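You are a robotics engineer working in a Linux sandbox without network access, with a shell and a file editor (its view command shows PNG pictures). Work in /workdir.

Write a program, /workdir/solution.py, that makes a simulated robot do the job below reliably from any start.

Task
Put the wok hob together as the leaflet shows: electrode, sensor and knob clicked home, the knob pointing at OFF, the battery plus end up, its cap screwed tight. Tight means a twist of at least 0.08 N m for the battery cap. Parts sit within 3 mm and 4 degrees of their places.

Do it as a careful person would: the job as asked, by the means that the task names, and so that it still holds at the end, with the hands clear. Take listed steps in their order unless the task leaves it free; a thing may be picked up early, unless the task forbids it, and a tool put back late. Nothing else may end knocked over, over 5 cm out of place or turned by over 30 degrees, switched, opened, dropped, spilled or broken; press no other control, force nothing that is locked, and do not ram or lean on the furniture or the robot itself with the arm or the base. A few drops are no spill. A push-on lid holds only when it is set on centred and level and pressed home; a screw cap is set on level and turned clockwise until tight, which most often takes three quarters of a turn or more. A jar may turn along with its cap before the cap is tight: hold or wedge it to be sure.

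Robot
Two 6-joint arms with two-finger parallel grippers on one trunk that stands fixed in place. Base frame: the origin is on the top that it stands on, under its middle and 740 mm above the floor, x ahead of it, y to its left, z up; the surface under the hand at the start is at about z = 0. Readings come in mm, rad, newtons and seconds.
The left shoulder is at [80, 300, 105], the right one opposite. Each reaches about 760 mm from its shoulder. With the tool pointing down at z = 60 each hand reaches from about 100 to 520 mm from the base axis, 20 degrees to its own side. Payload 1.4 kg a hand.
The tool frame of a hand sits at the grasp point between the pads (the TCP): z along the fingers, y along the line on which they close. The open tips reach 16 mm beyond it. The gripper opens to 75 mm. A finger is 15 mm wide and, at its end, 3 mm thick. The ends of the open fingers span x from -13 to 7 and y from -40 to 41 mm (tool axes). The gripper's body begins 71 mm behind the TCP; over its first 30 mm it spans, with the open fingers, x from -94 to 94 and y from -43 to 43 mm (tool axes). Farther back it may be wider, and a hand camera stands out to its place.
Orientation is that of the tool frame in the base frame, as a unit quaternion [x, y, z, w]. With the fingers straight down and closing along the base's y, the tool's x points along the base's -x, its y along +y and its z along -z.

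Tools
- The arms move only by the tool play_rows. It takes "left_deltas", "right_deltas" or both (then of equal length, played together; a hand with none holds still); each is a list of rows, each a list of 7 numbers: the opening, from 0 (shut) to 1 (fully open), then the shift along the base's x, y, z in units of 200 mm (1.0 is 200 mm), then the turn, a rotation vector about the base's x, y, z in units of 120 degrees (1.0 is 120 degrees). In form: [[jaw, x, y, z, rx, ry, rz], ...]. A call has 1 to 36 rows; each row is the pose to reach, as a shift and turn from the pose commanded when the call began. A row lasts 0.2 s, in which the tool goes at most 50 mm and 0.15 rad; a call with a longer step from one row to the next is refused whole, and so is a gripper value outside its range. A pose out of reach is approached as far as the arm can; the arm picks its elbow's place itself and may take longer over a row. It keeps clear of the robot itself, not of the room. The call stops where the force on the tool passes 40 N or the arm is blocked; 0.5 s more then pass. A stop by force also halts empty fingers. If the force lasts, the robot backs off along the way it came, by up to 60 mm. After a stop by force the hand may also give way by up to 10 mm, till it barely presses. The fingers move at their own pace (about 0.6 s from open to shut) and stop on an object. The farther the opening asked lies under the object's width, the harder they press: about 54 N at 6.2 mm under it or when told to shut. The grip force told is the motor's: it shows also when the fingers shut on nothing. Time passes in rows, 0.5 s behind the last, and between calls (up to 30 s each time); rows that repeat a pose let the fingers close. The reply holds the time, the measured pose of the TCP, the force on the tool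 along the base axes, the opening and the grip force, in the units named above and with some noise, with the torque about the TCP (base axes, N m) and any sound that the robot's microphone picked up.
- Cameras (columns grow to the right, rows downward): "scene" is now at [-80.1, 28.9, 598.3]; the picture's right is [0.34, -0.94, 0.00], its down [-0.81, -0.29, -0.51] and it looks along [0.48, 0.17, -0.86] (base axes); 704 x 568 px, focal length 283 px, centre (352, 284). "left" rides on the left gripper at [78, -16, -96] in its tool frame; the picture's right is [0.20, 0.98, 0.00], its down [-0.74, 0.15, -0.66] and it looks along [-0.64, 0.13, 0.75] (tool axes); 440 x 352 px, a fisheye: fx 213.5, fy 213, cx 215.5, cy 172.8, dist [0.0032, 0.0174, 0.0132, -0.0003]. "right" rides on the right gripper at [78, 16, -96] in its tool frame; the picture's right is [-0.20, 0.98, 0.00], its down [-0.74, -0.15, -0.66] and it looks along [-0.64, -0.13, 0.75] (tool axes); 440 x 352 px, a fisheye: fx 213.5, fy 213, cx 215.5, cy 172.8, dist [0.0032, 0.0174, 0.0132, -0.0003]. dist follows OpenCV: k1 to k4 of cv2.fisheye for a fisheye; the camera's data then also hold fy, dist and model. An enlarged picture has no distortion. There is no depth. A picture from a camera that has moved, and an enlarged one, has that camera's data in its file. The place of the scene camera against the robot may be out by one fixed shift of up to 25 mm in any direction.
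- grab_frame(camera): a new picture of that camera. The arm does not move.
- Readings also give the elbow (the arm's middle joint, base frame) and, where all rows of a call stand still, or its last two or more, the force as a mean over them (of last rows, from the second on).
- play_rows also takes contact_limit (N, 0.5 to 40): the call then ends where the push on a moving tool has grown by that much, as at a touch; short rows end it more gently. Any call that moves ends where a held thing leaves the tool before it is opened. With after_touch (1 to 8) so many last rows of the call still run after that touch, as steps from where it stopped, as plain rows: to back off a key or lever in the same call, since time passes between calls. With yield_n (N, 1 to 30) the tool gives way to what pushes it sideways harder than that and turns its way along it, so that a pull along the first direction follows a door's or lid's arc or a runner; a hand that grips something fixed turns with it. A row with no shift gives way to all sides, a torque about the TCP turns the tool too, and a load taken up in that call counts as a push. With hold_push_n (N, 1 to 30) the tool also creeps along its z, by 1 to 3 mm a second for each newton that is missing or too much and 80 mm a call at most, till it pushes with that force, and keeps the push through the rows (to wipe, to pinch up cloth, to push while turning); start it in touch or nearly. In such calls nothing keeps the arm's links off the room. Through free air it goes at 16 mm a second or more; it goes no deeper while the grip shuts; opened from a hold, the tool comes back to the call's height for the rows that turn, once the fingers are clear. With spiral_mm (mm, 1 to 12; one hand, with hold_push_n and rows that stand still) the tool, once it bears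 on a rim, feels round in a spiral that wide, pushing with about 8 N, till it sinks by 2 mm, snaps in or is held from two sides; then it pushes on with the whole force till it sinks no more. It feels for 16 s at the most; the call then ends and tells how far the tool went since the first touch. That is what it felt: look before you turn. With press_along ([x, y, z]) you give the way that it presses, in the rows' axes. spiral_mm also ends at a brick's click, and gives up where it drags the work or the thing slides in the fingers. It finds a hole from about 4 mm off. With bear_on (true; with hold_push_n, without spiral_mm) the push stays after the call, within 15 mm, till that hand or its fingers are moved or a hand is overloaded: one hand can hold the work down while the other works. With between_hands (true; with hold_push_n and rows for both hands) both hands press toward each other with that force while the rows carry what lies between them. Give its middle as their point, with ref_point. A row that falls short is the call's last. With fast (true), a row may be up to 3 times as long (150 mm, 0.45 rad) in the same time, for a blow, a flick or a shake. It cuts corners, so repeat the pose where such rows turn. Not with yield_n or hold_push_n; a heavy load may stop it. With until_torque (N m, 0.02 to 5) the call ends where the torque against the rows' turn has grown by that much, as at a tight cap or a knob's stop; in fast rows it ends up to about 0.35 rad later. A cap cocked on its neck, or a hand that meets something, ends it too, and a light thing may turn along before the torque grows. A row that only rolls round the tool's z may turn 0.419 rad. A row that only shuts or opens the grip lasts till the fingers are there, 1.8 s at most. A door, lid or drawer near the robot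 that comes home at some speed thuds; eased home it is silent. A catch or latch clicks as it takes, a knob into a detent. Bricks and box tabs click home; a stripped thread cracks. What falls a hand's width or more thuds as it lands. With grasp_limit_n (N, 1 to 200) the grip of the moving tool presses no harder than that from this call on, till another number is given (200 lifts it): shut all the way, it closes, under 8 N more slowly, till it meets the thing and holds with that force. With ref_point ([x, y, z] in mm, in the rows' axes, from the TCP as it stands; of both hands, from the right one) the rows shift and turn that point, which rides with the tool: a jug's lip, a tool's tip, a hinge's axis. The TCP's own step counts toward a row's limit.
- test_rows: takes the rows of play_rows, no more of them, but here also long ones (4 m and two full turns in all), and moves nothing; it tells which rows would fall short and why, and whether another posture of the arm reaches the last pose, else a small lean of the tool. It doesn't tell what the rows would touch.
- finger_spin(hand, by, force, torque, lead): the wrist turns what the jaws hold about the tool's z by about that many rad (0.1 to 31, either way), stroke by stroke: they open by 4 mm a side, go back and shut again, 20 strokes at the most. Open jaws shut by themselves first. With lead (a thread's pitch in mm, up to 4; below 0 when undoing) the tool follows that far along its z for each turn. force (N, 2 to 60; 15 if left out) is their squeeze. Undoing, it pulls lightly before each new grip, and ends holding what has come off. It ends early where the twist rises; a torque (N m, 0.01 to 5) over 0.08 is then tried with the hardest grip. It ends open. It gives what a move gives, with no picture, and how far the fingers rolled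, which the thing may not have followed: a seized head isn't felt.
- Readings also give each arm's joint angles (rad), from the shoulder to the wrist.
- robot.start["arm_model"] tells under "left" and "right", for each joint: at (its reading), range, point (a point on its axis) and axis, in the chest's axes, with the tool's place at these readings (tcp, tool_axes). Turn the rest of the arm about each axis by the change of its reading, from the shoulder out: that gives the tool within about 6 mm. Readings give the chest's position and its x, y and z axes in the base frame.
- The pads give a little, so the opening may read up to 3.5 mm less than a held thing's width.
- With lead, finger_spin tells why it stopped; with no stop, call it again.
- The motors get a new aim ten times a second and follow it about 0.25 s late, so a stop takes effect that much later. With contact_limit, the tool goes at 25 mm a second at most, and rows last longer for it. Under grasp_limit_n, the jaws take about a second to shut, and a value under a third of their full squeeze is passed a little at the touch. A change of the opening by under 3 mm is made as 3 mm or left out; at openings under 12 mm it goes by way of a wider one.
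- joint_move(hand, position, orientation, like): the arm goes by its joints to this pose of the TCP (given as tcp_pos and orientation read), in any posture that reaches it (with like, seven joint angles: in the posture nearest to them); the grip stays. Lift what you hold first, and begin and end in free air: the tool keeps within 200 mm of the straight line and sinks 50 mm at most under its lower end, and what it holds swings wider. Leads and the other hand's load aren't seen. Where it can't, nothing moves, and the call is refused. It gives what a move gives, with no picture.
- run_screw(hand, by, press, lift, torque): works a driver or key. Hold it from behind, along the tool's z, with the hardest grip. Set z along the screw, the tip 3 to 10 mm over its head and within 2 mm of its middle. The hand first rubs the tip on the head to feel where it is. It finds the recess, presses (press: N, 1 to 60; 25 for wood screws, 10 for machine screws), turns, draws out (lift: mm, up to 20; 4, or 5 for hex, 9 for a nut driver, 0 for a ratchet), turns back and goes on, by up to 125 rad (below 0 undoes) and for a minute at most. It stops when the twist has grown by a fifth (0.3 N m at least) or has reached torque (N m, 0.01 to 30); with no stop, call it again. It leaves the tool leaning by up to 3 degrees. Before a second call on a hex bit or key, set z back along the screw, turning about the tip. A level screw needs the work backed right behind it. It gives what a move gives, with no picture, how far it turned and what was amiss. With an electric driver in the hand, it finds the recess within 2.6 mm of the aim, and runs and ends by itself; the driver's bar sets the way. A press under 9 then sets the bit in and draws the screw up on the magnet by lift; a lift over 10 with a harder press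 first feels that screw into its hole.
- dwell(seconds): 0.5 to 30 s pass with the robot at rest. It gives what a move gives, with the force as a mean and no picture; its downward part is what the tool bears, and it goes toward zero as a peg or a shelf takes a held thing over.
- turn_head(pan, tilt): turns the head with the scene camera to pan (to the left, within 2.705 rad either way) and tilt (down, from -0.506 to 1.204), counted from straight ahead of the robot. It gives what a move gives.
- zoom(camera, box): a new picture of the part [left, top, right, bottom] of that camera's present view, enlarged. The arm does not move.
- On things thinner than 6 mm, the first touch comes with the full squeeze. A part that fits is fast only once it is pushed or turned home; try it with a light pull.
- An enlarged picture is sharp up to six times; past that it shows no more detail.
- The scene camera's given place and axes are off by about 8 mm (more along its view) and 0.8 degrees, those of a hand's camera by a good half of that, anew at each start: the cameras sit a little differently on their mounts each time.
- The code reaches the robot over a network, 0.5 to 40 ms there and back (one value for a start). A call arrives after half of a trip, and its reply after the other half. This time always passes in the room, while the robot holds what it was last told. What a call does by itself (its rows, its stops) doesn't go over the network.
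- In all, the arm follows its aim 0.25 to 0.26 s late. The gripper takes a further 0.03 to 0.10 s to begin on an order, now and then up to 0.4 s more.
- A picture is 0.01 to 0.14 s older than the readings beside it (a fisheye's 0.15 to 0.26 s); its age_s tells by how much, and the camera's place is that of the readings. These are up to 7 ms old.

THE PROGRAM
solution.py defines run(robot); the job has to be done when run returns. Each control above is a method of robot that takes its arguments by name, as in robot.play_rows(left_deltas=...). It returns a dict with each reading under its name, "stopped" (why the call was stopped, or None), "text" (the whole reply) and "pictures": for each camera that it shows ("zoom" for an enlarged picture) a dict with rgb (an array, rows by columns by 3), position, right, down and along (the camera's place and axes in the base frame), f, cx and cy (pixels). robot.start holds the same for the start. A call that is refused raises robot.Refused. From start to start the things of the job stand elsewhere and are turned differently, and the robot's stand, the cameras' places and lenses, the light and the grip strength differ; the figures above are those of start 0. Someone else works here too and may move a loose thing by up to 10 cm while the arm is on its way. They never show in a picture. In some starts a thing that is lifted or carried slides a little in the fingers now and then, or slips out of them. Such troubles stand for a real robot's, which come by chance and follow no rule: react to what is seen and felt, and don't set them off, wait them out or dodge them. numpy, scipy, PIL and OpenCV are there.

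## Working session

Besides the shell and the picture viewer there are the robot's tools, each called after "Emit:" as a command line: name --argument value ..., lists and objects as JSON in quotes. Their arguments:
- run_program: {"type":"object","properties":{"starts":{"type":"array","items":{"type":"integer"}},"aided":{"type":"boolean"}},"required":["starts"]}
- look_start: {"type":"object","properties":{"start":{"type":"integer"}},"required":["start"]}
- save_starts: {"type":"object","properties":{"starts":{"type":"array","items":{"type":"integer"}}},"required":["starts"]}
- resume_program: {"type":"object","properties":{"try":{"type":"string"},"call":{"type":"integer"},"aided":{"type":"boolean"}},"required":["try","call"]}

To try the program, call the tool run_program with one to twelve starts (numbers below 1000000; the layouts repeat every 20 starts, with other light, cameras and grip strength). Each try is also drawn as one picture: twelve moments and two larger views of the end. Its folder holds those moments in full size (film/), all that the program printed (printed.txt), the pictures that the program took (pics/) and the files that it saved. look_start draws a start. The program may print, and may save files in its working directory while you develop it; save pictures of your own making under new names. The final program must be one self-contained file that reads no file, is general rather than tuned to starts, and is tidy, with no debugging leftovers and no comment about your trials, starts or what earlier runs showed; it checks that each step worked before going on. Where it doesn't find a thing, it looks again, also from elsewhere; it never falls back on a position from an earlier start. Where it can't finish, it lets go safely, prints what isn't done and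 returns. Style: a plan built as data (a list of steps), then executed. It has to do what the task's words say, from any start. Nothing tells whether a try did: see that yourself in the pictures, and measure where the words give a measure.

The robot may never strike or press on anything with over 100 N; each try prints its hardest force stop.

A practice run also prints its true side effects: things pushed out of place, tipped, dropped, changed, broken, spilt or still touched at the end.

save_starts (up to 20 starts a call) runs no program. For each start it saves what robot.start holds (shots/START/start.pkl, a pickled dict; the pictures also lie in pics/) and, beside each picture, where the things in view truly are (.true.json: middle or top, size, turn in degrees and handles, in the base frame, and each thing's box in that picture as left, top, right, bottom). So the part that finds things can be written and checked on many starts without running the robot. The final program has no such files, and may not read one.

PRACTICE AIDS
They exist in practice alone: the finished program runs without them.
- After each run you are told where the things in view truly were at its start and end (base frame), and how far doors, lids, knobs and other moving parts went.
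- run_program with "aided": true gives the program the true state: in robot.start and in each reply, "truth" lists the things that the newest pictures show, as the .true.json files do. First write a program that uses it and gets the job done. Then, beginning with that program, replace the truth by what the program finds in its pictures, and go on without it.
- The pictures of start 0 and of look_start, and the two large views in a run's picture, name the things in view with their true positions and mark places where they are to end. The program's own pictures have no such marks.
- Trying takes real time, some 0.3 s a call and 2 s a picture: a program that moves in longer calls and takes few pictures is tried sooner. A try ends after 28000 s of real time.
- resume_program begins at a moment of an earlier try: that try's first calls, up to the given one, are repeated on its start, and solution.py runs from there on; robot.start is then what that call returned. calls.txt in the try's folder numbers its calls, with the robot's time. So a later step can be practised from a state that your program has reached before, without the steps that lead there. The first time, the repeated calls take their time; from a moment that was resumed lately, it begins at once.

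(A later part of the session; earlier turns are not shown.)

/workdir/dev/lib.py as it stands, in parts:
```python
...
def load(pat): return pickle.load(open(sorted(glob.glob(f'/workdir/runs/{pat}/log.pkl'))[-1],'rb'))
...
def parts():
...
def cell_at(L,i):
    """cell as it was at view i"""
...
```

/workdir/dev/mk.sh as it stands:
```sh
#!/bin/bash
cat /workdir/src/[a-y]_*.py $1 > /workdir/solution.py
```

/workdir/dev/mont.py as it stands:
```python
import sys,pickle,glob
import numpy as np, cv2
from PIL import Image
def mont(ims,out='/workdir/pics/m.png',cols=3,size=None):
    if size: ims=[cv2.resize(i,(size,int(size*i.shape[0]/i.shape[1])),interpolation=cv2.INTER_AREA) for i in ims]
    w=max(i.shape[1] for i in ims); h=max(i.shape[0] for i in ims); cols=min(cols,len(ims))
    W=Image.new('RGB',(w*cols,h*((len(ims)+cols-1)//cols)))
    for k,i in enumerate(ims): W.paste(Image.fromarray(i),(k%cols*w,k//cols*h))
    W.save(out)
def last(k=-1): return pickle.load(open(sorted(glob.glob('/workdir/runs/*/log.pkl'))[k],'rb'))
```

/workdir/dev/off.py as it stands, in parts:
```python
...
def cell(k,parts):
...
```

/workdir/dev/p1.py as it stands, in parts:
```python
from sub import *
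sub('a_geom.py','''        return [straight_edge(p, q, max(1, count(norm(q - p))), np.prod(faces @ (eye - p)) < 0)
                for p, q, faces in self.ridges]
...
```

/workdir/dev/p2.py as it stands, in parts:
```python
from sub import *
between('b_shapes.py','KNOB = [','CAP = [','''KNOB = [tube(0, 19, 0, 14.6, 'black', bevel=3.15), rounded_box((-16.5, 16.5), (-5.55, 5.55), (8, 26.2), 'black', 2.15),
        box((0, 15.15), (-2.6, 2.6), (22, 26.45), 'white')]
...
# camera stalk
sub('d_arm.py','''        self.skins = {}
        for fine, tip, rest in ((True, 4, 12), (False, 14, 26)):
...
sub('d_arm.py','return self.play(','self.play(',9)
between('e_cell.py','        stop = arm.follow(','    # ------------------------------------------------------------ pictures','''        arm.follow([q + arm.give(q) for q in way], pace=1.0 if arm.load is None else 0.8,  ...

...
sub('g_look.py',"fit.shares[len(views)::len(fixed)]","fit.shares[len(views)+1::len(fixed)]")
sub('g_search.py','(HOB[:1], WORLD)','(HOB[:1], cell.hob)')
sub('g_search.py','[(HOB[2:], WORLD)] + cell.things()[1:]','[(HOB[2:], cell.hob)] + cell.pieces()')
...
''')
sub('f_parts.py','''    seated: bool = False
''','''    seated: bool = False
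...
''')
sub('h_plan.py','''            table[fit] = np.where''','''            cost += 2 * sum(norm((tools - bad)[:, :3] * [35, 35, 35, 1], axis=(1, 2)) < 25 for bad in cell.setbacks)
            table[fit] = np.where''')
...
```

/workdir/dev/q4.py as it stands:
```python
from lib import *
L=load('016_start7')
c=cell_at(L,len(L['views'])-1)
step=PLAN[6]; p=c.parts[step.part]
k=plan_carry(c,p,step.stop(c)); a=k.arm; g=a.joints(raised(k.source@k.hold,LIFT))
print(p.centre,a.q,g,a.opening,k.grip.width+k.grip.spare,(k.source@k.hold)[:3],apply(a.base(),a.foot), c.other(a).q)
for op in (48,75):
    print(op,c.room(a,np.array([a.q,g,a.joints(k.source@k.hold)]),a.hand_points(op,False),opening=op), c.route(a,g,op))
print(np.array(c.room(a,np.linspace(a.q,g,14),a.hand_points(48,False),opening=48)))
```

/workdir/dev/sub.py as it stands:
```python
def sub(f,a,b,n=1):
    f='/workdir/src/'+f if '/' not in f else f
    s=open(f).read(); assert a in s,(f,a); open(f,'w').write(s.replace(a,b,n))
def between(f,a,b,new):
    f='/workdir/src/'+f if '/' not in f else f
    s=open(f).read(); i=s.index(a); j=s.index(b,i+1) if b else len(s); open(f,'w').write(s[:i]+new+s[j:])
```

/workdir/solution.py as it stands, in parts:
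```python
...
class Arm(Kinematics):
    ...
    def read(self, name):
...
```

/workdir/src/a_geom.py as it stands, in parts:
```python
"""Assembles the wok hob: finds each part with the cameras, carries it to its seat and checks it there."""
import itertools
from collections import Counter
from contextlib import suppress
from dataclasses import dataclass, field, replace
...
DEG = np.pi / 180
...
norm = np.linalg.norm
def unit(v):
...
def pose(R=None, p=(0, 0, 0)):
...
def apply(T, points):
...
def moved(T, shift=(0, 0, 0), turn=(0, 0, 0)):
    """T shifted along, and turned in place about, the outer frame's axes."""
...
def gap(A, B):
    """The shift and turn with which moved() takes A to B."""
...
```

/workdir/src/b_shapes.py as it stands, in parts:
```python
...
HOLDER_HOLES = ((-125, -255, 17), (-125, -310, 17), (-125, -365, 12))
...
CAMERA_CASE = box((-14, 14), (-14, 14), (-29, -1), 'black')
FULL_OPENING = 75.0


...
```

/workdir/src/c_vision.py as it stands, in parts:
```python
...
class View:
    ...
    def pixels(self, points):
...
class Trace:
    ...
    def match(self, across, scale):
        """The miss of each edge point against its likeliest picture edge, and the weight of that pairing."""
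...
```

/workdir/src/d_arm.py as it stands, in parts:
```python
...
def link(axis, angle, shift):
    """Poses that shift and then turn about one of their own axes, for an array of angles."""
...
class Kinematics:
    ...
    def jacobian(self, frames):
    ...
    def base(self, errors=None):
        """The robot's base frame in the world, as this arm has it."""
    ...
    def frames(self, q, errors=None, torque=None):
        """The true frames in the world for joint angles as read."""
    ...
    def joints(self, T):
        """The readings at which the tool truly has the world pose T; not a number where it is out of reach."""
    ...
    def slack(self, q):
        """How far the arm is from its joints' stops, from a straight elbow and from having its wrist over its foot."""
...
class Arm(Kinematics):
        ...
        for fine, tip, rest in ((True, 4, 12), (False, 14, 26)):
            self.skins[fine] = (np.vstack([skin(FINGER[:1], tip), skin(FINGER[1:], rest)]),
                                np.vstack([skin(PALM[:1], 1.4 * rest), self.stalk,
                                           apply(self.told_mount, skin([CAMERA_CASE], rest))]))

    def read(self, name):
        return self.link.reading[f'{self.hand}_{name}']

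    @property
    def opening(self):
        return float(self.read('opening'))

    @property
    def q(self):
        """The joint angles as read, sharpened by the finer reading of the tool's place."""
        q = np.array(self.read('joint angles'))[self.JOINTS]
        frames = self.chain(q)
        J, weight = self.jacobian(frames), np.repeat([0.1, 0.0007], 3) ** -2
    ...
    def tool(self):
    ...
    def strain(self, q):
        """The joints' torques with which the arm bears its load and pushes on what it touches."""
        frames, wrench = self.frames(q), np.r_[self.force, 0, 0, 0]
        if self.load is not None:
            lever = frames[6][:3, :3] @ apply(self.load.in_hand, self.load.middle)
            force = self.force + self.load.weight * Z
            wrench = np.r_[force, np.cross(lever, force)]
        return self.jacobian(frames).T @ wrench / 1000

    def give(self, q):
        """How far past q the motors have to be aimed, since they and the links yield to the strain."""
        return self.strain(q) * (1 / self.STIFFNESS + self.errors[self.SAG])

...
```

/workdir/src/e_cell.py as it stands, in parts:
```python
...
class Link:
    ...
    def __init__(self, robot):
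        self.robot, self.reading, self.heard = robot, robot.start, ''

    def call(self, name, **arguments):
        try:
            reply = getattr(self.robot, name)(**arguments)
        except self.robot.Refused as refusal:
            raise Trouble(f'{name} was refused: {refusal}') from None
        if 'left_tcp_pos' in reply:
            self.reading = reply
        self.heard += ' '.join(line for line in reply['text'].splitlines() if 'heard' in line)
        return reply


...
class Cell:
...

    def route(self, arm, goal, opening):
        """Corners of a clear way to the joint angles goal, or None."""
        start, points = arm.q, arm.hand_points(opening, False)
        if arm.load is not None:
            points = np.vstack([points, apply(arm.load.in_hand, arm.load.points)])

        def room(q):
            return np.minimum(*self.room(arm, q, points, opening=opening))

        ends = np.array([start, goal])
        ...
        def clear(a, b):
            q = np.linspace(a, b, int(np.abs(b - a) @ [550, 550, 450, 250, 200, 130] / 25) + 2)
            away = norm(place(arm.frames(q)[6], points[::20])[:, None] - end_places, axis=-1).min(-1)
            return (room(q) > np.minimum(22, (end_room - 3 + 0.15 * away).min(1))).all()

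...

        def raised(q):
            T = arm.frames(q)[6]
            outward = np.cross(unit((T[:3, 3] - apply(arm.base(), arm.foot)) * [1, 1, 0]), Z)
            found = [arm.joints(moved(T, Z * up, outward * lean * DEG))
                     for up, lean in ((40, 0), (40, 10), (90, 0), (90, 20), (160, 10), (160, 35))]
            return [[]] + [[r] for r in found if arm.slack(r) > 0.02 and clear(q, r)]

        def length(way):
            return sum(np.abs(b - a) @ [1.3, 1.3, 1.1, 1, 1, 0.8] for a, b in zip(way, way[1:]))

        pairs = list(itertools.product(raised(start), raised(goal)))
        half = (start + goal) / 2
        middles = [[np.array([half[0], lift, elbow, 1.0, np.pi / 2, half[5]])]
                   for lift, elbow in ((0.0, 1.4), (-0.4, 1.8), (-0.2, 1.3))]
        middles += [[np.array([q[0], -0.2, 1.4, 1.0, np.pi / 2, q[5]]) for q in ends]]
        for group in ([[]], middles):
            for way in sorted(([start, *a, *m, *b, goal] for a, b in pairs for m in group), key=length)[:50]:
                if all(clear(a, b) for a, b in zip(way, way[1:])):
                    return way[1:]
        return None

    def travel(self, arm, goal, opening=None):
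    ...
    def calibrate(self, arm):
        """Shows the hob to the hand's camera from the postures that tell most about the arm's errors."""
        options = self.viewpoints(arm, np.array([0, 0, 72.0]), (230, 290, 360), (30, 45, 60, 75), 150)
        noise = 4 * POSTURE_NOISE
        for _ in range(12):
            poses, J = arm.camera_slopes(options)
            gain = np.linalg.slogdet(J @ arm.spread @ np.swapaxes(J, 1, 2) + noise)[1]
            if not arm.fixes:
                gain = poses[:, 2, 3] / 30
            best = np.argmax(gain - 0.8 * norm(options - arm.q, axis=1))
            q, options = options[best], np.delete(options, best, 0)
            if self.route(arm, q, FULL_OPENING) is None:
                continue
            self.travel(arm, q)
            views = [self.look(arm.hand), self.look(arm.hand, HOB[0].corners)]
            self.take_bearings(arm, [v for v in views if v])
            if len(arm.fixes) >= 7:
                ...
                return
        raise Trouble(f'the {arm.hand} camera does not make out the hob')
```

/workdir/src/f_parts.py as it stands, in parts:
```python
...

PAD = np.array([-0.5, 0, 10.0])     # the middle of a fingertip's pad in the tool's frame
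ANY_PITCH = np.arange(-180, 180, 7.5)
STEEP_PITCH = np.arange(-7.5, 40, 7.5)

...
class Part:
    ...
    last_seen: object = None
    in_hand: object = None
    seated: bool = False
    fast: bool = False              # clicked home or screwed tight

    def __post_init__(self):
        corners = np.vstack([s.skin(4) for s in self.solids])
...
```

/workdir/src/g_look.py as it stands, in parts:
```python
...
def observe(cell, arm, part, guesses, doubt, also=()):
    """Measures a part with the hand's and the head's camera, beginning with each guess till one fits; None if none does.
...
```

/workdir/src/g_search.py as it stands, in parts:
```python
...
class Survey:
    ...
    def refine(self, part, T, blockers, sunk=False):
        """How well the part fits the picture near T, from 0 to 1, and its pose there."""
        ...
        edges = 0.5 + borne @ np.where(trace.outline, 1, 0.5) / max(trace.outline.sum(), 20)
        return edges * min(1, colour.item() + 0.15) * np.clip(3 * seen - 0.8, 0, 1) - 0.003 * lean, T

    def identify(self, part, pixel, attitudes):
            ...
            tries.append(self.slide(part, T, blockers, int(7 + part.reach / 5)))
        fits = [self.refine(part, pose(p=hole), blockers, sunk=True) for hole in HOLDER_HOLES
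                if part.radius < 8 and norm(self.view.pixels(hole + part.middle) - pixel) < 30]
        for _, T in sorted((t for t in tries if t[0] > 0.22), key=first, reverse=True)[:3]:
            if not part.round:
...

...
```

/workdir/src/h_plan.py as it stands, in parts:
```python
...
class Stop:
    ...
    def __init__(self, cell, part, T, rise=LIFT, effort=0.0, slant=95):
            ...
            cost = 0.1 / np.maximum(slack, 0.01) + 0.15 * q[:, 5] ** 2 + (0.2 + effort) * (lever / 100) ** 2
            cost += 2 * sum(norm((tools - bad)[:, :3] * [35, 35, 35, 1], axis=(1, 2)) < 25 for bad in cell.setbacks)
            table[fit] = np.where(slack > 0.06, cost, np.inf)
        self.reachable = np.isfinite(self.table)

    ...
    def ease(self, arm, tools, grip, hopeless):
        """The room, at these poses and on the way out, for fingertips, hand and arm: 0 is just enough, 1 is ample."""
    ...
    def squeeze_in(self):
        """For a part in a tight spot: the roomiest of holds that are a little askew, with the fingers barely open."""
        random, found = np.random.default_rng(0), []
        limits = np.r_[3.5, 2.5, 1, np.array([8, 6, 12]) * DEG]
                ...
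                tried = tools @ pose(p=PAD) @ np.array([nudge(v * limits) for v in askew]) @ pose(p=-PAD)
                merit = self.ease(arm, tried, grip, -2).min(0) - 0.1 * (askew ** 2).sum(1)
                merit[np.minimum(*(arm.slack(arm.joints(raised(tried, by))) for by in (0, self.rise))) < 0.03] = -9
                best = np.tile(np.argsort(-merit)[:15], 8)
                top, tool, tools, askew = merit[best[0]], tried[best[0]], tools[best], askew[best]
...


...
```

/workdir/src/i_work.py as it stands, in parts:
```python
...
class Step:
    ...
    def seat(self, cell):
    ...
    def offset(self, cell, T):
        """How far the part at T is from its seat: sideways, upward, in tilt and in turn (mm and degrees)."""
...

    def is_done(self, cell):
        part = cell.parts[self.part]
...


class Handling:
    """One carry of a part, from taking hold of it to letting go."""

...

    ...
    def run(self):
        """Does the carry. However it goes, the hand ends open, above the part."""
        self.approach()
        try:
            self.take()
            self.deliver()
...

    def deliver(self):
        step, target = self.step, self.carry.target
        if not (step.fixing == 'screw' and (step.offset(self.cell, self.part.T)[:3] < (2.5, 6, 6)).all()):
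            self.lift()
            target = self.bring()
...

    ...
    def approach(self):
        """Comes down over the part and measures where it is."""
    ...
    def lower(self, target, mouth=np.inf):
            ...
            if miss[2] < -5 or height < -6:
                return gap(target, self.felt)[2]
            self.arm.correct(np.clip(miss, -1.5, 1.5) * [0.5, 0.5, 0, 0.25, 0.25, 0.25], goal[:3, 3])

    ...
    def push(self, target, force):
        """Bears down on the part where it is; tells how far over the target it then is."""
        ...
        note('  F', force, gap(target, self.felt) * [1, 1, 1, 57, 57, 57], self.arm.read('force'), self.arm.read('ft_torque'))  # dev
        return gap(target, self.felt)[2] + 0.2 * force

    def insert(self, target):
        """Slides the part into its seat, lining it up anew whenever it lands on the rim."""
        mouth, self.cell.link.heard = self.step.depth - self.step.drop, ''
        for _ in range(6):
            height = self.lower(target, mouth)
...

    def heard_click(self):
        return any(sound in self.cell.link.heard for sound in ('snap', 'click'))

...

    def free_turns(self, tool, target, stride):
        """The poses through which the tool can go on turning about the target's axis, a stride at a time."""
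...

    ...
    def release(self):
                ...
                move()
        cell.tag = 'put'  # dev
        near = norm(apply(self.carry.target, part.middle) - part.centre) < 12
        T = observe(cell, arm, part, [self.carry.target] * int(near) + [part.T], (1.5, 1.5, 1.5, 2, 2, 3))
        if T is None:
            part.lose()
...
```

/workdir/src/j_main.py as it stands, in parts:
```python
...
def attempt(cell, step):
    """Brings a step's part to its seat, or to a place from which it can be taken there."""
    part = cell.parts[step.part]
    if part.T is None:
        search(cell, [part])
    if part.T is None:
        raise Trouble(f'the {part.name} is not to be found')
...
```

View /workdir/runs/016_start7/film.png

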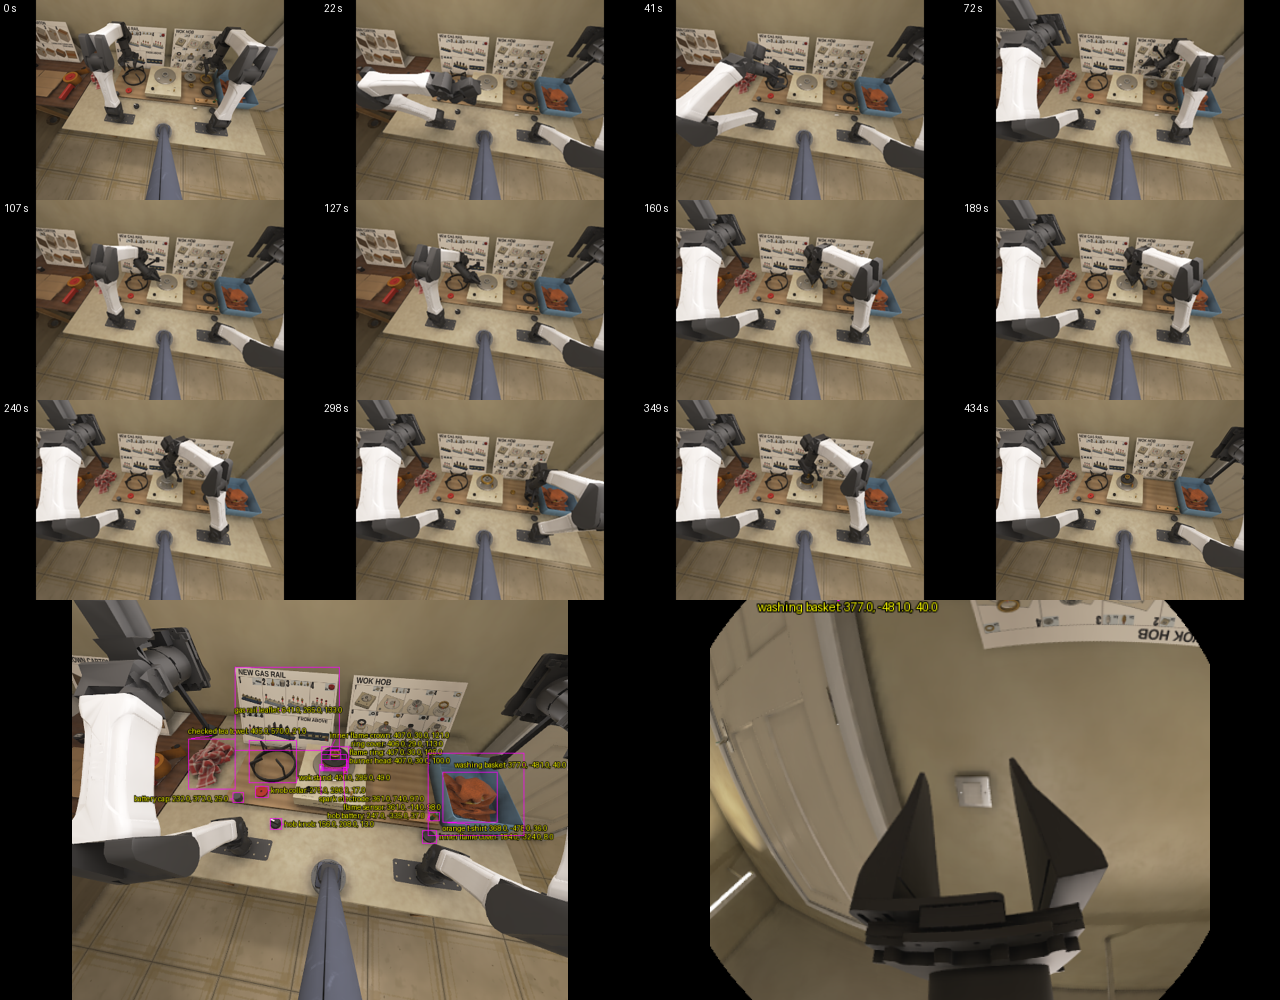

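```bash
cd /workdir/dev; python3 - <<'E'
from sub import *
# pad point
sub('f_parts.py',"PAD = np.array([-0.5, 0, 10.0])     # the middle of a fingertip's pad in the tool's frame\n","")
sub('b_shapes.py',"FULL_OPENING = 75.0\n","PAD = np.array([-0.5, 0, 10.0])     # the middle of a fingertip's pad in the tool's frame\nFULL_OPENING = 75.0\n")
between('d_arm.py',"        frames, wrench = self.frames(q), np.r_[self.force","    def give",'''        frames = self.frames(q)
        forces = [(PAD, self.force)]
        if self.load is not None:
            forces.append((apply(self.load.in_hand, self.load.middle), self.load.weight * Z))
        wrench = sum(np.r_[force, np.cross(frames[6][:3, :3] @ point, force)] for point, force in forces)
        return self.jacobian(frames).T @ wrench / 1000

''')
# route
sub('e_cell.py','''    def route(self, arm, goal, opening):
        """Corners of a clear way to the joint angles goal, or None."""''','''    def route(self, arm, goal, opening, widening=0.15):
        """Corners of a clear way to the joint angles goal, or None. Away from its ends the way has to widen."""''')
sub('e_cell.py',"end_room - 3 + 0.15 * away","end_room - 3 + widening * away")
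between('e_cell.py',"        def raised(q):","        def length",'''        def above(q):
            T = arm.frames(q)[6]
            outward = unit((T[:3, 3] - apply(arm.base(), arm.foot)) * [1, 1, 0])
            found = [arm.joints(moved(T, Z * up - outward * back, np.cross(outward, Z) * lean * DEG)) for up, back, lean
                     in ((40, 0, 0), (40, 0, 10), (50, 40, 0), (90, 0, 0), (90, 0, 20), (160, 0, 10), (160, 0, 35))]
            return [[]] + [[r] for r in found if arm.slack(r) > 0.02 and clear(q, r)]

''')
sub('e_cell.py',"itertools.product(raised(start), raised(goal))","itertools.product(above(start), above(goal))")
sub('e_cell.py',"""                    return way[1:]
        return None
""","""                    return way[1:]
        return self.route(arm, goal, opening, 0.03) if widening > 0.03 else None
""")
sub('e_cell.py',"        for _ in range(12):\n            poses, J","        for _ in range(20):\n            poses, J")
# squeeze
sub('h_plan.py',"np.random.default_rng(0)","np.random.default_rng(len(self.cell.setbacks))")
sub('h_plan.py',"            cost += 2 * sum(norm((tools - bad)[:, :3] * [35, 35, 35, 1], axis=(1, 2)) < 25 for bad in cell.setbacks)\n            table[fit] = np.where(slack > 0.06, cost, np.inf)",
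 "            table[fit] = np.where(slack > 0.06, cost + 2 * cell.setbacks_near(tools), np.inf)")
sub('h_plan.py',"merit = self.ease(arm, tried, grip, -2).min(0) - 0.1 * (askew ** 2).sum(1)\n","merit = self.ease(arm, tried, grip, -2).min(0) - 0.1 * (askew ** 2).sum(1)\n                merit -= 0.1 * np.minimum(self.cell.setbacks_near(tried), 3)\n")
sub('e_cell.py',"    @property\n    def middle_line","""    def setbacks_near(self, tools):
        return sum(norm((tools - bad)[:, :3] * [35, 35, 35, 1], axis=(1, 2)) < 25 for bad in self.setbacks)

    @property
    def middle_line""")
# seat as a candidate
sub('f_parts.py',"    in_hand: object = None\n","    in_hand: object = None\n    seat: object = None\n")
between('g_search.py',"        fits = [self.refine(part, pose(p=hole)","        for _, T in sorted((t for t in tries",'''        nests = [pose(p=hole) for hole in HOLDER_HOLES if part.radius < 8] + [part.seat] * (part.seat is not None)
        fits = [self.refine(part, T, blockers, sunk=True) for T in nests
                if norm(self.view.pixels(apply(T, part.middle)) - pixel) < 30]
''')
sub('g_search.py',"- 0.003 * lean, T","- 0.003 * lean + 0.06 * sunk, T")
sub('j_main.py',"    part = cell.parts[step.part]\n    if part.T is None:\n        search","    part = cell.parts[step.part]\n    part.seat = step.seat(cell)\n    if part.T is None:\n        search")
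# sounds
sub('e_cell.py',"self.robot, self.reading, self.heard = robot, robot.start, ''","self.robot, self.reading, self.heard = robot, robot.start, []")
sub('e_cell.py',"        self.heard += ' '.join(line for line in reply['text'].splitlines() if 'heard' in line)\n","        self.heard += re.findall('snap|click|pop', ' '.join(re.findall('heard.*', reply['text'])))\n")
sub('a_geom.py',"import itertools\n","import itertools\nimport re\n")
E
grep -h "heard" ../runs/*/notes.txt ../runs/*/printed.txt | sed 's/.*> //' | sort | uniq -c | sort -rn | head; grep -n "knob" ../runs/016_start6/notes.txt | cut -c1-170 | head -20
```

```text
     13 play_rows None ['heard: snap']
      1 play_rows None ['heard: pop']
25:[81s c66 v46] found knob 0 1.04 [-191.1   156.03   13.64] 0.80 true (array([-191.,  156.,   13.]), -39.0, 0, [0.0, 27.0])
428:[772s c628 v195] knob cost 4.05 [('L', 0, 38, 1.0, '')]
429:[777s c631 v197] measure knob [195, 196] 0.83 [0.84 0.94] [250, 31] x [0.02 0.24 0.01] [0.27 0.18 0.58] cam [ 0.45 -0.81 -0.38] hob [0.   0.94]
434:[788s c644 v199] measure knob [197, 198] 0.85 [0.86 0.95] [237, 22] x [ 0.06 -0.06  0.03] [ 0.35 -0.4  -0.36] cam [-0.03  0.    0.02] hob [0.   0.99]
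437:[796s c649 v201] measure knob [199, 200] 0.83 [0.84 0.91] [217, 35] x [-0.19  0.98 -0.09] [ 0.18  0.18 -0.1 ] cam [ 0.32  0.22 -0.23] hob [0.56 0.99]
440:[801s c654 v203] measure knob [201, 202] 0.89 [0.93 0.84] [221, 38] x [ 0.05 -0.58 -0.51] [ 0.07 -0.    0.2 ] cam [-0.32 -0.64  0.75] hob [0.6  0.97]
460:[857s c678 v205] measure knob [203, 204] 0.87 [0.88 0.94] [272, 70] x [0.11 0.15 0.88] [ 0.05 -0.57 -0.07] cam [ 0.39 -0.11  0.38] hob [0.   0.99]
461:[857s c678 v205] PUT knob [ 0.18  0.88  0.58 -0.07] (array([-100.,  -75.,   95.]), -90.0, 0, [82.0, 109.0])
```

```bash
cd /workdir/dev; cat > q5.py <<'E'
from lib import *
import re
for run in ('016_start13','016_start6','016_start7'):
  L=load(run); last=None
  for s in L['notes']:
    m=re.match(r'\[\d+s c(\d+) v(\d+)\]\s+F (\d+)',s)
    if not m or int(m[3])<9: continue
    n,v,F=map(int,m.groups())
    if v!=last: c=cell_at(L,v-1); last=v; print(run,v); P0=None
    k=L['calls'][n-1]; c.link.reading=k['r']; a=c.arms[list(k['kw'])[0].split('_')[0]]
    a.force=0*Z; T0=a.tool@pose(p=PAD); a.force=-F*Z; T=a.tool@pose(p=PAD)
    if P0 is None: P0=T0,T
    print('  ',F,gap(P0[0],T0)[:3],gap(P0[1],T)*[1,1,1,57,57,57])
E
python3 q5.py
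```

```text
016_start13 70
   9 [0. 0. 0.] [0. 0. 0. 0. 0. 0.]
   12 [-0.22  0.17 -0.57] [-0.12 -0.11  0.06 -0.04 -0.15 -0.08]
   15 [-0.59 -0.02 -2.4 ] [-0.4  -0.59 -1.14 -0.22 -0.09 -0.02]
016_start13 87
   9 [0. 0. 0.] [0. 0. 0. 0. 0. 0.]
   12 [-0.49 -0.81 -2.08] [-0.55 -0.47 -1.04  0.    0.09 -0.06]
   15 [-0.47 -1.3  -3.17] [-0.59 -0.64 -1.08  0.09  0.07  0.03]
   18 [-1.41 -0.65 -4.87] [-1.59  0.34 -1.73  0.06  0.29  0.04]
   21 [-2.03 -1.47 -6.75] [-2.28 -0.15 -2.6   0.03  0.46 -0.  ]
   24 [-2.74 -2.02 -8.59] [-3.03 -0.36 -3.4   0.15  0.5  -0.02]
   27 [ -3.01  -2.43 -13.18] [-3.34 -0.41 -6.99 -0.16  0.98 -0.06]
   30 [ -3.13  -2.68 -14.82] [-3.51 -0.32 -7.6  -0.02  1.   -0.12]
   33 [ -3.13  -2.76 -16.07] [-3.54 -0.06 -7.81  0.13  0.87 -0.1 ]
   36 [ -3.18  -3.25 -17.12] [-3.64 -0.22 -7.82  0.38  1.   -0.24]
016_start6 57
   9 [0. 0. 0.] [0. 0. 0. 0. 0. 0.]
   12 [ 0.03  0.13 -0.38] [ 0.1  -0.01  0.08  0.01  0.06  0.07]
   15 [-0.04  0.58 -1.86] [ 0.09  0.28 -0.95  0.22  0.23 -0.05]
016_start6 81
   9 [0. 0. 0.] [0. 0. 0. 0. 0. 0.]
   12 [ 0.49 -0.7  -1.14] [ 0.56 -0.48 -0.34  0.19 -0.2   0.1 ]
   15 [-0.77 -0.88 -2.86] [-0.62 -0.44 -1.27  0.2  -0.01  0.03]
016_start6 203
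   9 [0. 0. 0.] [0. 0. 0. 0. 0. 0.]
   12 [-0.01  0.19 -0.5 ] [-0.09  0.21 -0.23  0.03 -0.01 -0.22]
   15 [-0.46 -0.19 -0.95] [-0.61 -0.15 -0.41  0.02 -0.02 -0.21]
   18 [ 0.17  0.03 -1.88] [-0.05  0.08 -1.08  0.03 -0.1  -0.12]
016_start7 59
   9 [0. 0. 0.] [0. 0. 0. 0. 0. 0.]
   12 [ 0.16  0.12 -0.82] [ 0.24 -0.13 -0.04 -0.06 -0.06 -0.06]
   15 [ 0.01  0.77 -2.39] [ 0.18  0.26 -0.84 -0.   -0.12  0.03]
016_start7 76
   9 [0. 0. 0.] [0. 0. 0. 0. 0. 0.]
   12 [-0.48  0.44 -0.85] [-0.33  0.58 -0.37  0.02 -0.13  0.1 ]
   15 [-0.25  0.07 -1.22] [ 0.04  0.36 -0.25  0.18 -0.18  0.05]
   18 [-0.85 -0.07 -2.78] [-0.44  0.34 -1.35  0.08  0.02  0.17]
```

```bash
cd /workdir/dev; python3 - <<'E'
from sub import *
f='i_work.py'
sub(f,"        return gap(target, self.felt)[2] + 0.2 * force\n","        return gap(target, self.felt)[2]\n")
between(f,"    def is_done(self, cell):","class Handling",'''    def is_in(self, cell):
        """Whether the part sticks in its seat, if not yet home."""
        return bool((np.abs(self.offset(cell, cell.parts[self.part].T)) < (2.5, 6, 6, 3)).all())

    def is_done(self, cell):
        part, limits = cell.parts[self.part], (2.2, 2.0 + self.drop / 4, 4.0 if self.fixing else 3.0, 3.0)
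        return (part.T is not None and (part.fast or not self.fixing)
                and bool((np.abs(self.offset(cell, part.T)) < limits).all()))


''')
sub(f,"        if not (step.fixing == 'screw' and (step.offset(self.cell, self.part.T)[:3] < (2.5, 6, 6)).all()):\n","        if not (step.fixing and step.is_in(self.cell)):\n")
sub(f,"        self.approach()\n        try:","        self.approach()\n        self.cell.link.heard.clear()\n        try:")
sub(f,"        mouth, self.cell.link.heard = self.step.depth - self.step.drop, ''\n","        mouth = self.step.depth - self.step.drop\n")
between(f,"    def heard_click(self):","    def free_turns",'''    def listen(self):
        """Whether the part is fast, going by the last sound: it snaps as it goes home and pops as it comes loose."""
        heard = self.cell.link.heard
        if heard and self.step.fixing == 'click':
            self.part.fast = heard[-1] != 'pop'
        heard.clear()
        return self.part.fast

    def click(self, target):
        """Presses harder and harder till the part snaps in. If it stays silent more than once, a light pull decides."""
        part = self.part
        part.fast, part.presses = False, part.presses + 1
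        for force in range(9, 31 if part.presses == 1 else 37, 3):
            if not self.listen():
                self.push(target, force)
        if not self.listen() and part.presses > 1:
            home = self.push(target, 2)
            part.fast = self.push(target, -4) < home + 2 < 5

''')
sub(f,"""        cell.tag = 'put'  # dev
        near = norm(apply(self.carry.target, part.middle) - part.centre) < 12
        T = observe(cell, arm, part, [self.carry.target] * int(near) + [part.T], (1.5, 1.5, 1.5, 2, 2, 3))
""","""        self.listen()
        cell.tag = 'put'  # dev
        near = norm(apply(self.carry.target, part.middle) - part.centre) < 30
        T = observe(cell, arm, part, [self.carry.target] * int(near) + [part.T], (1.5, 1.5, 1.5, 1.2, 1.2, 3))
""")
E
grep -n -A12 "SCREWED" ../runs/016_start6/notes.txt | cut -c1-190 | head -24; grep -n -B30 "PUT wok stand" ../runs/016_start6/notes.txt | cut -c1-190
```

```text
585:[1258s c894 v240] SCREWED -740.00 [1.12 1.76 1.06 0.  ]
586-[1269s c901 v242] measure battery cap [240, 241] 0.79 [0.82 0.85] [132, 54] x [-0.91 -0.23  1.63] [-2.07 -2.46  0.01] cam [-0.09 -0.37  1.42] hob [0.   0.98]
587-[1269s c901 v242] PUT battery cap [0.94 1.63 3.21 0.  ] (array([-100.,   75.,   85.]), 56.0, 0, [72.0, 97.0])
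588-[1269s c901 v242] STATE
589-[1269s c902 v243] HOB 0.98 [ 0.01 -0.08  0.   -0.   -0.    0.  ]
590-[1271s c904 v245] battery cap cost 1.19 [('L', 7, 30, 0.6, '')]
591-[1274s c907 v247] measure battery cap [245, 246] 0.83 [0.84 0.92] [129, 60] x [ 0.37  0.25 -0.79] [ 1.25 -0.67  0.05] cam [-0.32 -0.43 -0.15] hob [0.   0.96]
592-[1274s c907 v247] true (array([-100.,   75.,   85.]), 56.0, 0, [72.0, 97.0]) [-100.54   75.02   85.65]
593-[1277s c911 v247] settle 4 [ 0.49 -0.26 -0.05] [-0.06  0.19  0.27]
594-[1278s c914 v247] settle 3 [ 0.2  -0.05 -0.33] [-0.05 -0.03  0.23]
595-[1281s c915 v247] grip 28.80 51.20 [0.1, 0.3, 0.5]
596-[1288s c917 v247]   turn -20.00 [0.43, 0.46] [ 0.74 -1.77  0.35] [-0.6, -0.6, 2.7]
597-[1294s c920 v249] measure battery cap [247, 248] 0.76 [0.78 0.87] [103, 39] x [-0.24  0.37 -0.53] [ 0.73  0.54 -0.  ] cam [ 0.78 -0.27 -0.7 ] hob [0.   0.97]
--
599:[1294s c920 v249] SCREWED -20.00 [0.44 0.47 0.91 0.  ]
600-[1304s c927 v251] measure battery cap [249, 250] 0.84 [0.88 0.86] [132, 57] x [-0.72 -0.01  1.06] [-1.43 -3.05  0.  ] cam [-0.13 -0.16  0.92] hob [0.   0.98]
601-[1304s c927 v251] PUT battery cap [0.72 1.06 3.37 0.  ] (array([-100.,   75.,   85.]), 56.0, 0, [72.0, 97.0])
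602-[1304s c927 v251] STATE
603-[1304s c928 v252] HOB 0.99 [ 0.02 -0.07  0.   -0.   -0.    0.  ]
604-[1306s c930 v254] battery cap cost 1.18 [('L', 7, 30, 0.6, '')]
605-[1309s c933 v256] measure battery cap [254, 255] 0.78 [0.75 0.97] [132, 58] x [-0.22 -0.27  0.41] [ 1.12 -1.38  0.05] cam [-0.58 -0.3   0.59] hob [0.   0.97]
606-[1309s c933 v256] true (array([-100.,   75.,   85.]), 56.0, 0, [72.0, 97.0]) [-100.94   74.72   86.27]
607-[1311s c937 v256] settle 4 [0.07 0.48 0.33] [-0.02 -0.01  0.09]
608-[1313s c941 v256] settle 4 [ 0.19 -0.16 -0.78] [ 0.1   0.04 -0.06]
642-[1409s c1003 v278] measure battery cap [276, 277] 0.76 [0.75 0.89] [133, 55] x [-0.31  0.12  0.68] [-1.76 -2.39  0.  ] cam [-0.24  0.07  0.74] hob [0.   0.98]
643-[1409s c1003 v278] PUT battery cap [0.33 0.68 2.97 0.  ] (array([-100.,   75.,   85.]), 56.0, 0, [72.0, 97.0])
644-[1409s c1003 v278] STATE
645-[1410s c1004 v279] HOB 0.98 [ 0.03 -0.05  0.   -0.   -0.   -0.01]
646-[1411s c1006 v281] wok stand cost 1.52 [('L', 30, 6.3, 0.7, '')]
647-[1415s c1009 v283] measure wok stand [281, 282] 0.87 [0.93 0.84] [421, 460] x [ 0.32  0.24 -0.15] [ 0.08 -0.05 -0.03] cam [ 0.14 -0.17 -0.78] hob [1. 1.]
648-[1415s c1009 v283] true (array([ 48., 255.,  49.]), -90.0, 0, [12.0, 86.0]) [ 48.28 255.17  48.78]
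649-[1418s c1014 v283] settle 5 [0.08 0.03 1.42] [ 0.03  0.03 -0.02]
650-[1421s c1021 v283] settle 7 [0.18 0.33 0.4 ] [-0.12 -0.29  0.03]
651-[1424s c1022 v283] grip 6.80 50.70 [-0.3, 0.7, 0.1]
652-[1430s c1025 v285] measure wok stand [283, 284] 0.81 [0.84 0.79] [397, 427] x [-1.05 -0.73 -0.37] [-0.1  -0.23 -0.12] cam [ 0.48 -0.1   0.12] hob [1. 1.]
653-[1430s c1025 v285] true (array([ 45., 254.,  78.]), -90.0, 1, [39.0, 117.0]) [ 45.31 254.14  78.03] 0.63
654-[1440s c1028 v285] settle 2 [ 1.24 -0.45  2.05] [-0.39 -0.49 -0.17]
655-[1441s c1030 v287] measure wok stand [285, 286] 0.82 [0.82 0.83] [386, 485] x [-0.4   1.77 -0.86] [0.37 0.06 0.32] cam [ 0.27 -0.73 -0.92] hob [0.83 0.95]
656-[1441s c1030 v287] true (array([ 32.,   3., 181.]), -180.0, 1, [142.0, 219.0]) [ 32.81   2.75 180.14] 0.50
657-[1457s c1038 v287] settle 8 [-0.1   0.39 -0.8 ] [ 0.12  0.12 -0.  ]
658-[1458s c1040 v289] measure wok stand [287, 288] 0.80 [0.79 0.82] [353, 548] x [-1.33  0.12 -3.09] [ 2.25  2.21 -0.2 ] cam [-0.37  0.24  0.69] hob [0.9  0.99]
659-[1458s c1040 v289] true (array([ 34.,   0., 116.]), 180.0, 3, [72.0, 160.0]) [ 33.95  -0.19 115.56] 2.98
660-[1467s c1048 v289] settle 8 [-0.45 -0.02  0.92] [ 0.1   0.05 -0.03]
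661-[1468s c1050 v291] measure wok stand [289, 290] 0.82 [0.83 0.82] [349, 548] x [-0.53 -0.39 -0.14] [-0.    0.11  0.  ] cam [-0.49 -0.01 -0.09] hob [0.71 0.96]
662-[1468s c1050 v291] true (array([ 35.,   0., 117.]), -180.0, 0, [80.0, 154.0]) [ 35.14  -0.3  116.78] 0.12
663-[1470s c1051 v291]   h 6.43 7.85 [-0.15 -0.32] [ 0.07 -0.06 -0.12] [-0.1, -0.2, -4.2]
664-[1471s c1052 v291]   h 4.93 7.16 [-0.12 -0.18] [ 0.09 -0.04 -0.1 ] [0.9, -0.8, -3.9]
665-[1471s c1053 v291]   h 3.43 6.41 [ 0.22 -0.12] [ 0.08 -0.09 -0.08] [0.9, 0.4, -4.0]
666-[1472s c1054 v291]   h 1.93 4.45 [0.24 0.14] [ 0.1  -0.04 -0.05] [0.5, -0.2, -4.2]
667-[1473s c1055 v291]   h 0.43 3.71 [-0.03  0.93] [ 0.17  0.05 -0.05] [1.5, -1.0, -3.7]
668-[1474s c1056 v291]   h -1.07 2.16 [-0.34 -0.25] [-0.18  0.14 -0.09] [1.4, -0.9, -3.3]
669-[1475s c1057 v291]   h -4.07 0.25 [-0.7  -0.17] [-0.1   0.17 -0.09] [1.9, 0.1, -3.6]
670-[1478s c1058 v291]   h -7.07 0.10 [-1.42  0.45] [-0.03  0.51 -0.12] [2.9, 0.7, -1.2]
671-[1487s c1065 v293] measure wok stand [291, 292] 0.83 [0.88 0.81] [363, 607] x [ 1.53  1.08 -0.16] [-0.   -0.08  0.27] cam [1.13 0.29 0.15] hob [0.8  0.91]
672:[1487s c1065 v293] PUT wok stand [ 1.87 -0.16  0.08  0.27] (array([ 37.,   1., 109.]), -180.0, 0, [72.0, 146.0])
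```

```bash
cd /workdir/dev; python3 - <<'E'
from sub import *
sub('f_parts.py',"    fast: bool = False              # clicked home or screwed tight\n","    fast: bool = False              # clicked home or screwed tight\n    presses: int = 0\n")
sub('i_work.py',"(2.2, 2.0 + self.drop","(2.4, 2.0 + self.drop")
E
./mk.sh; python3 -c "
import ast;ast.parse(open('/workdir/solution.py').read())"; python3 q4.py | tail -4
```

```text
48 (array([30.  , 16.03,  1.74]), array([130.15,   8.22,   7.31])) [array([ 1.29,  0.83,  1.01,  0.33,  1.18, -0.18]), array([ 1.29,  1.05,  0.67,  0.63,  1.19, -0.19])]
75 (array([30.  ,  3.48, -3.73]), array([130.15,  -0.68,  -6.14])) [array([ 1.29,  1.05,  0.67,  0.63,  1.19, -0.19])]
[[ 30.    30.    30.    30.    30.    30.    30.    30.    30.    30.    30.    30.    30.    16.03]
 [130.15 130.05 129.96 129.86 129.75 129.65 129.54 129.43 129.32 129.21 108.66  59.17  22.98   8.22]]
```

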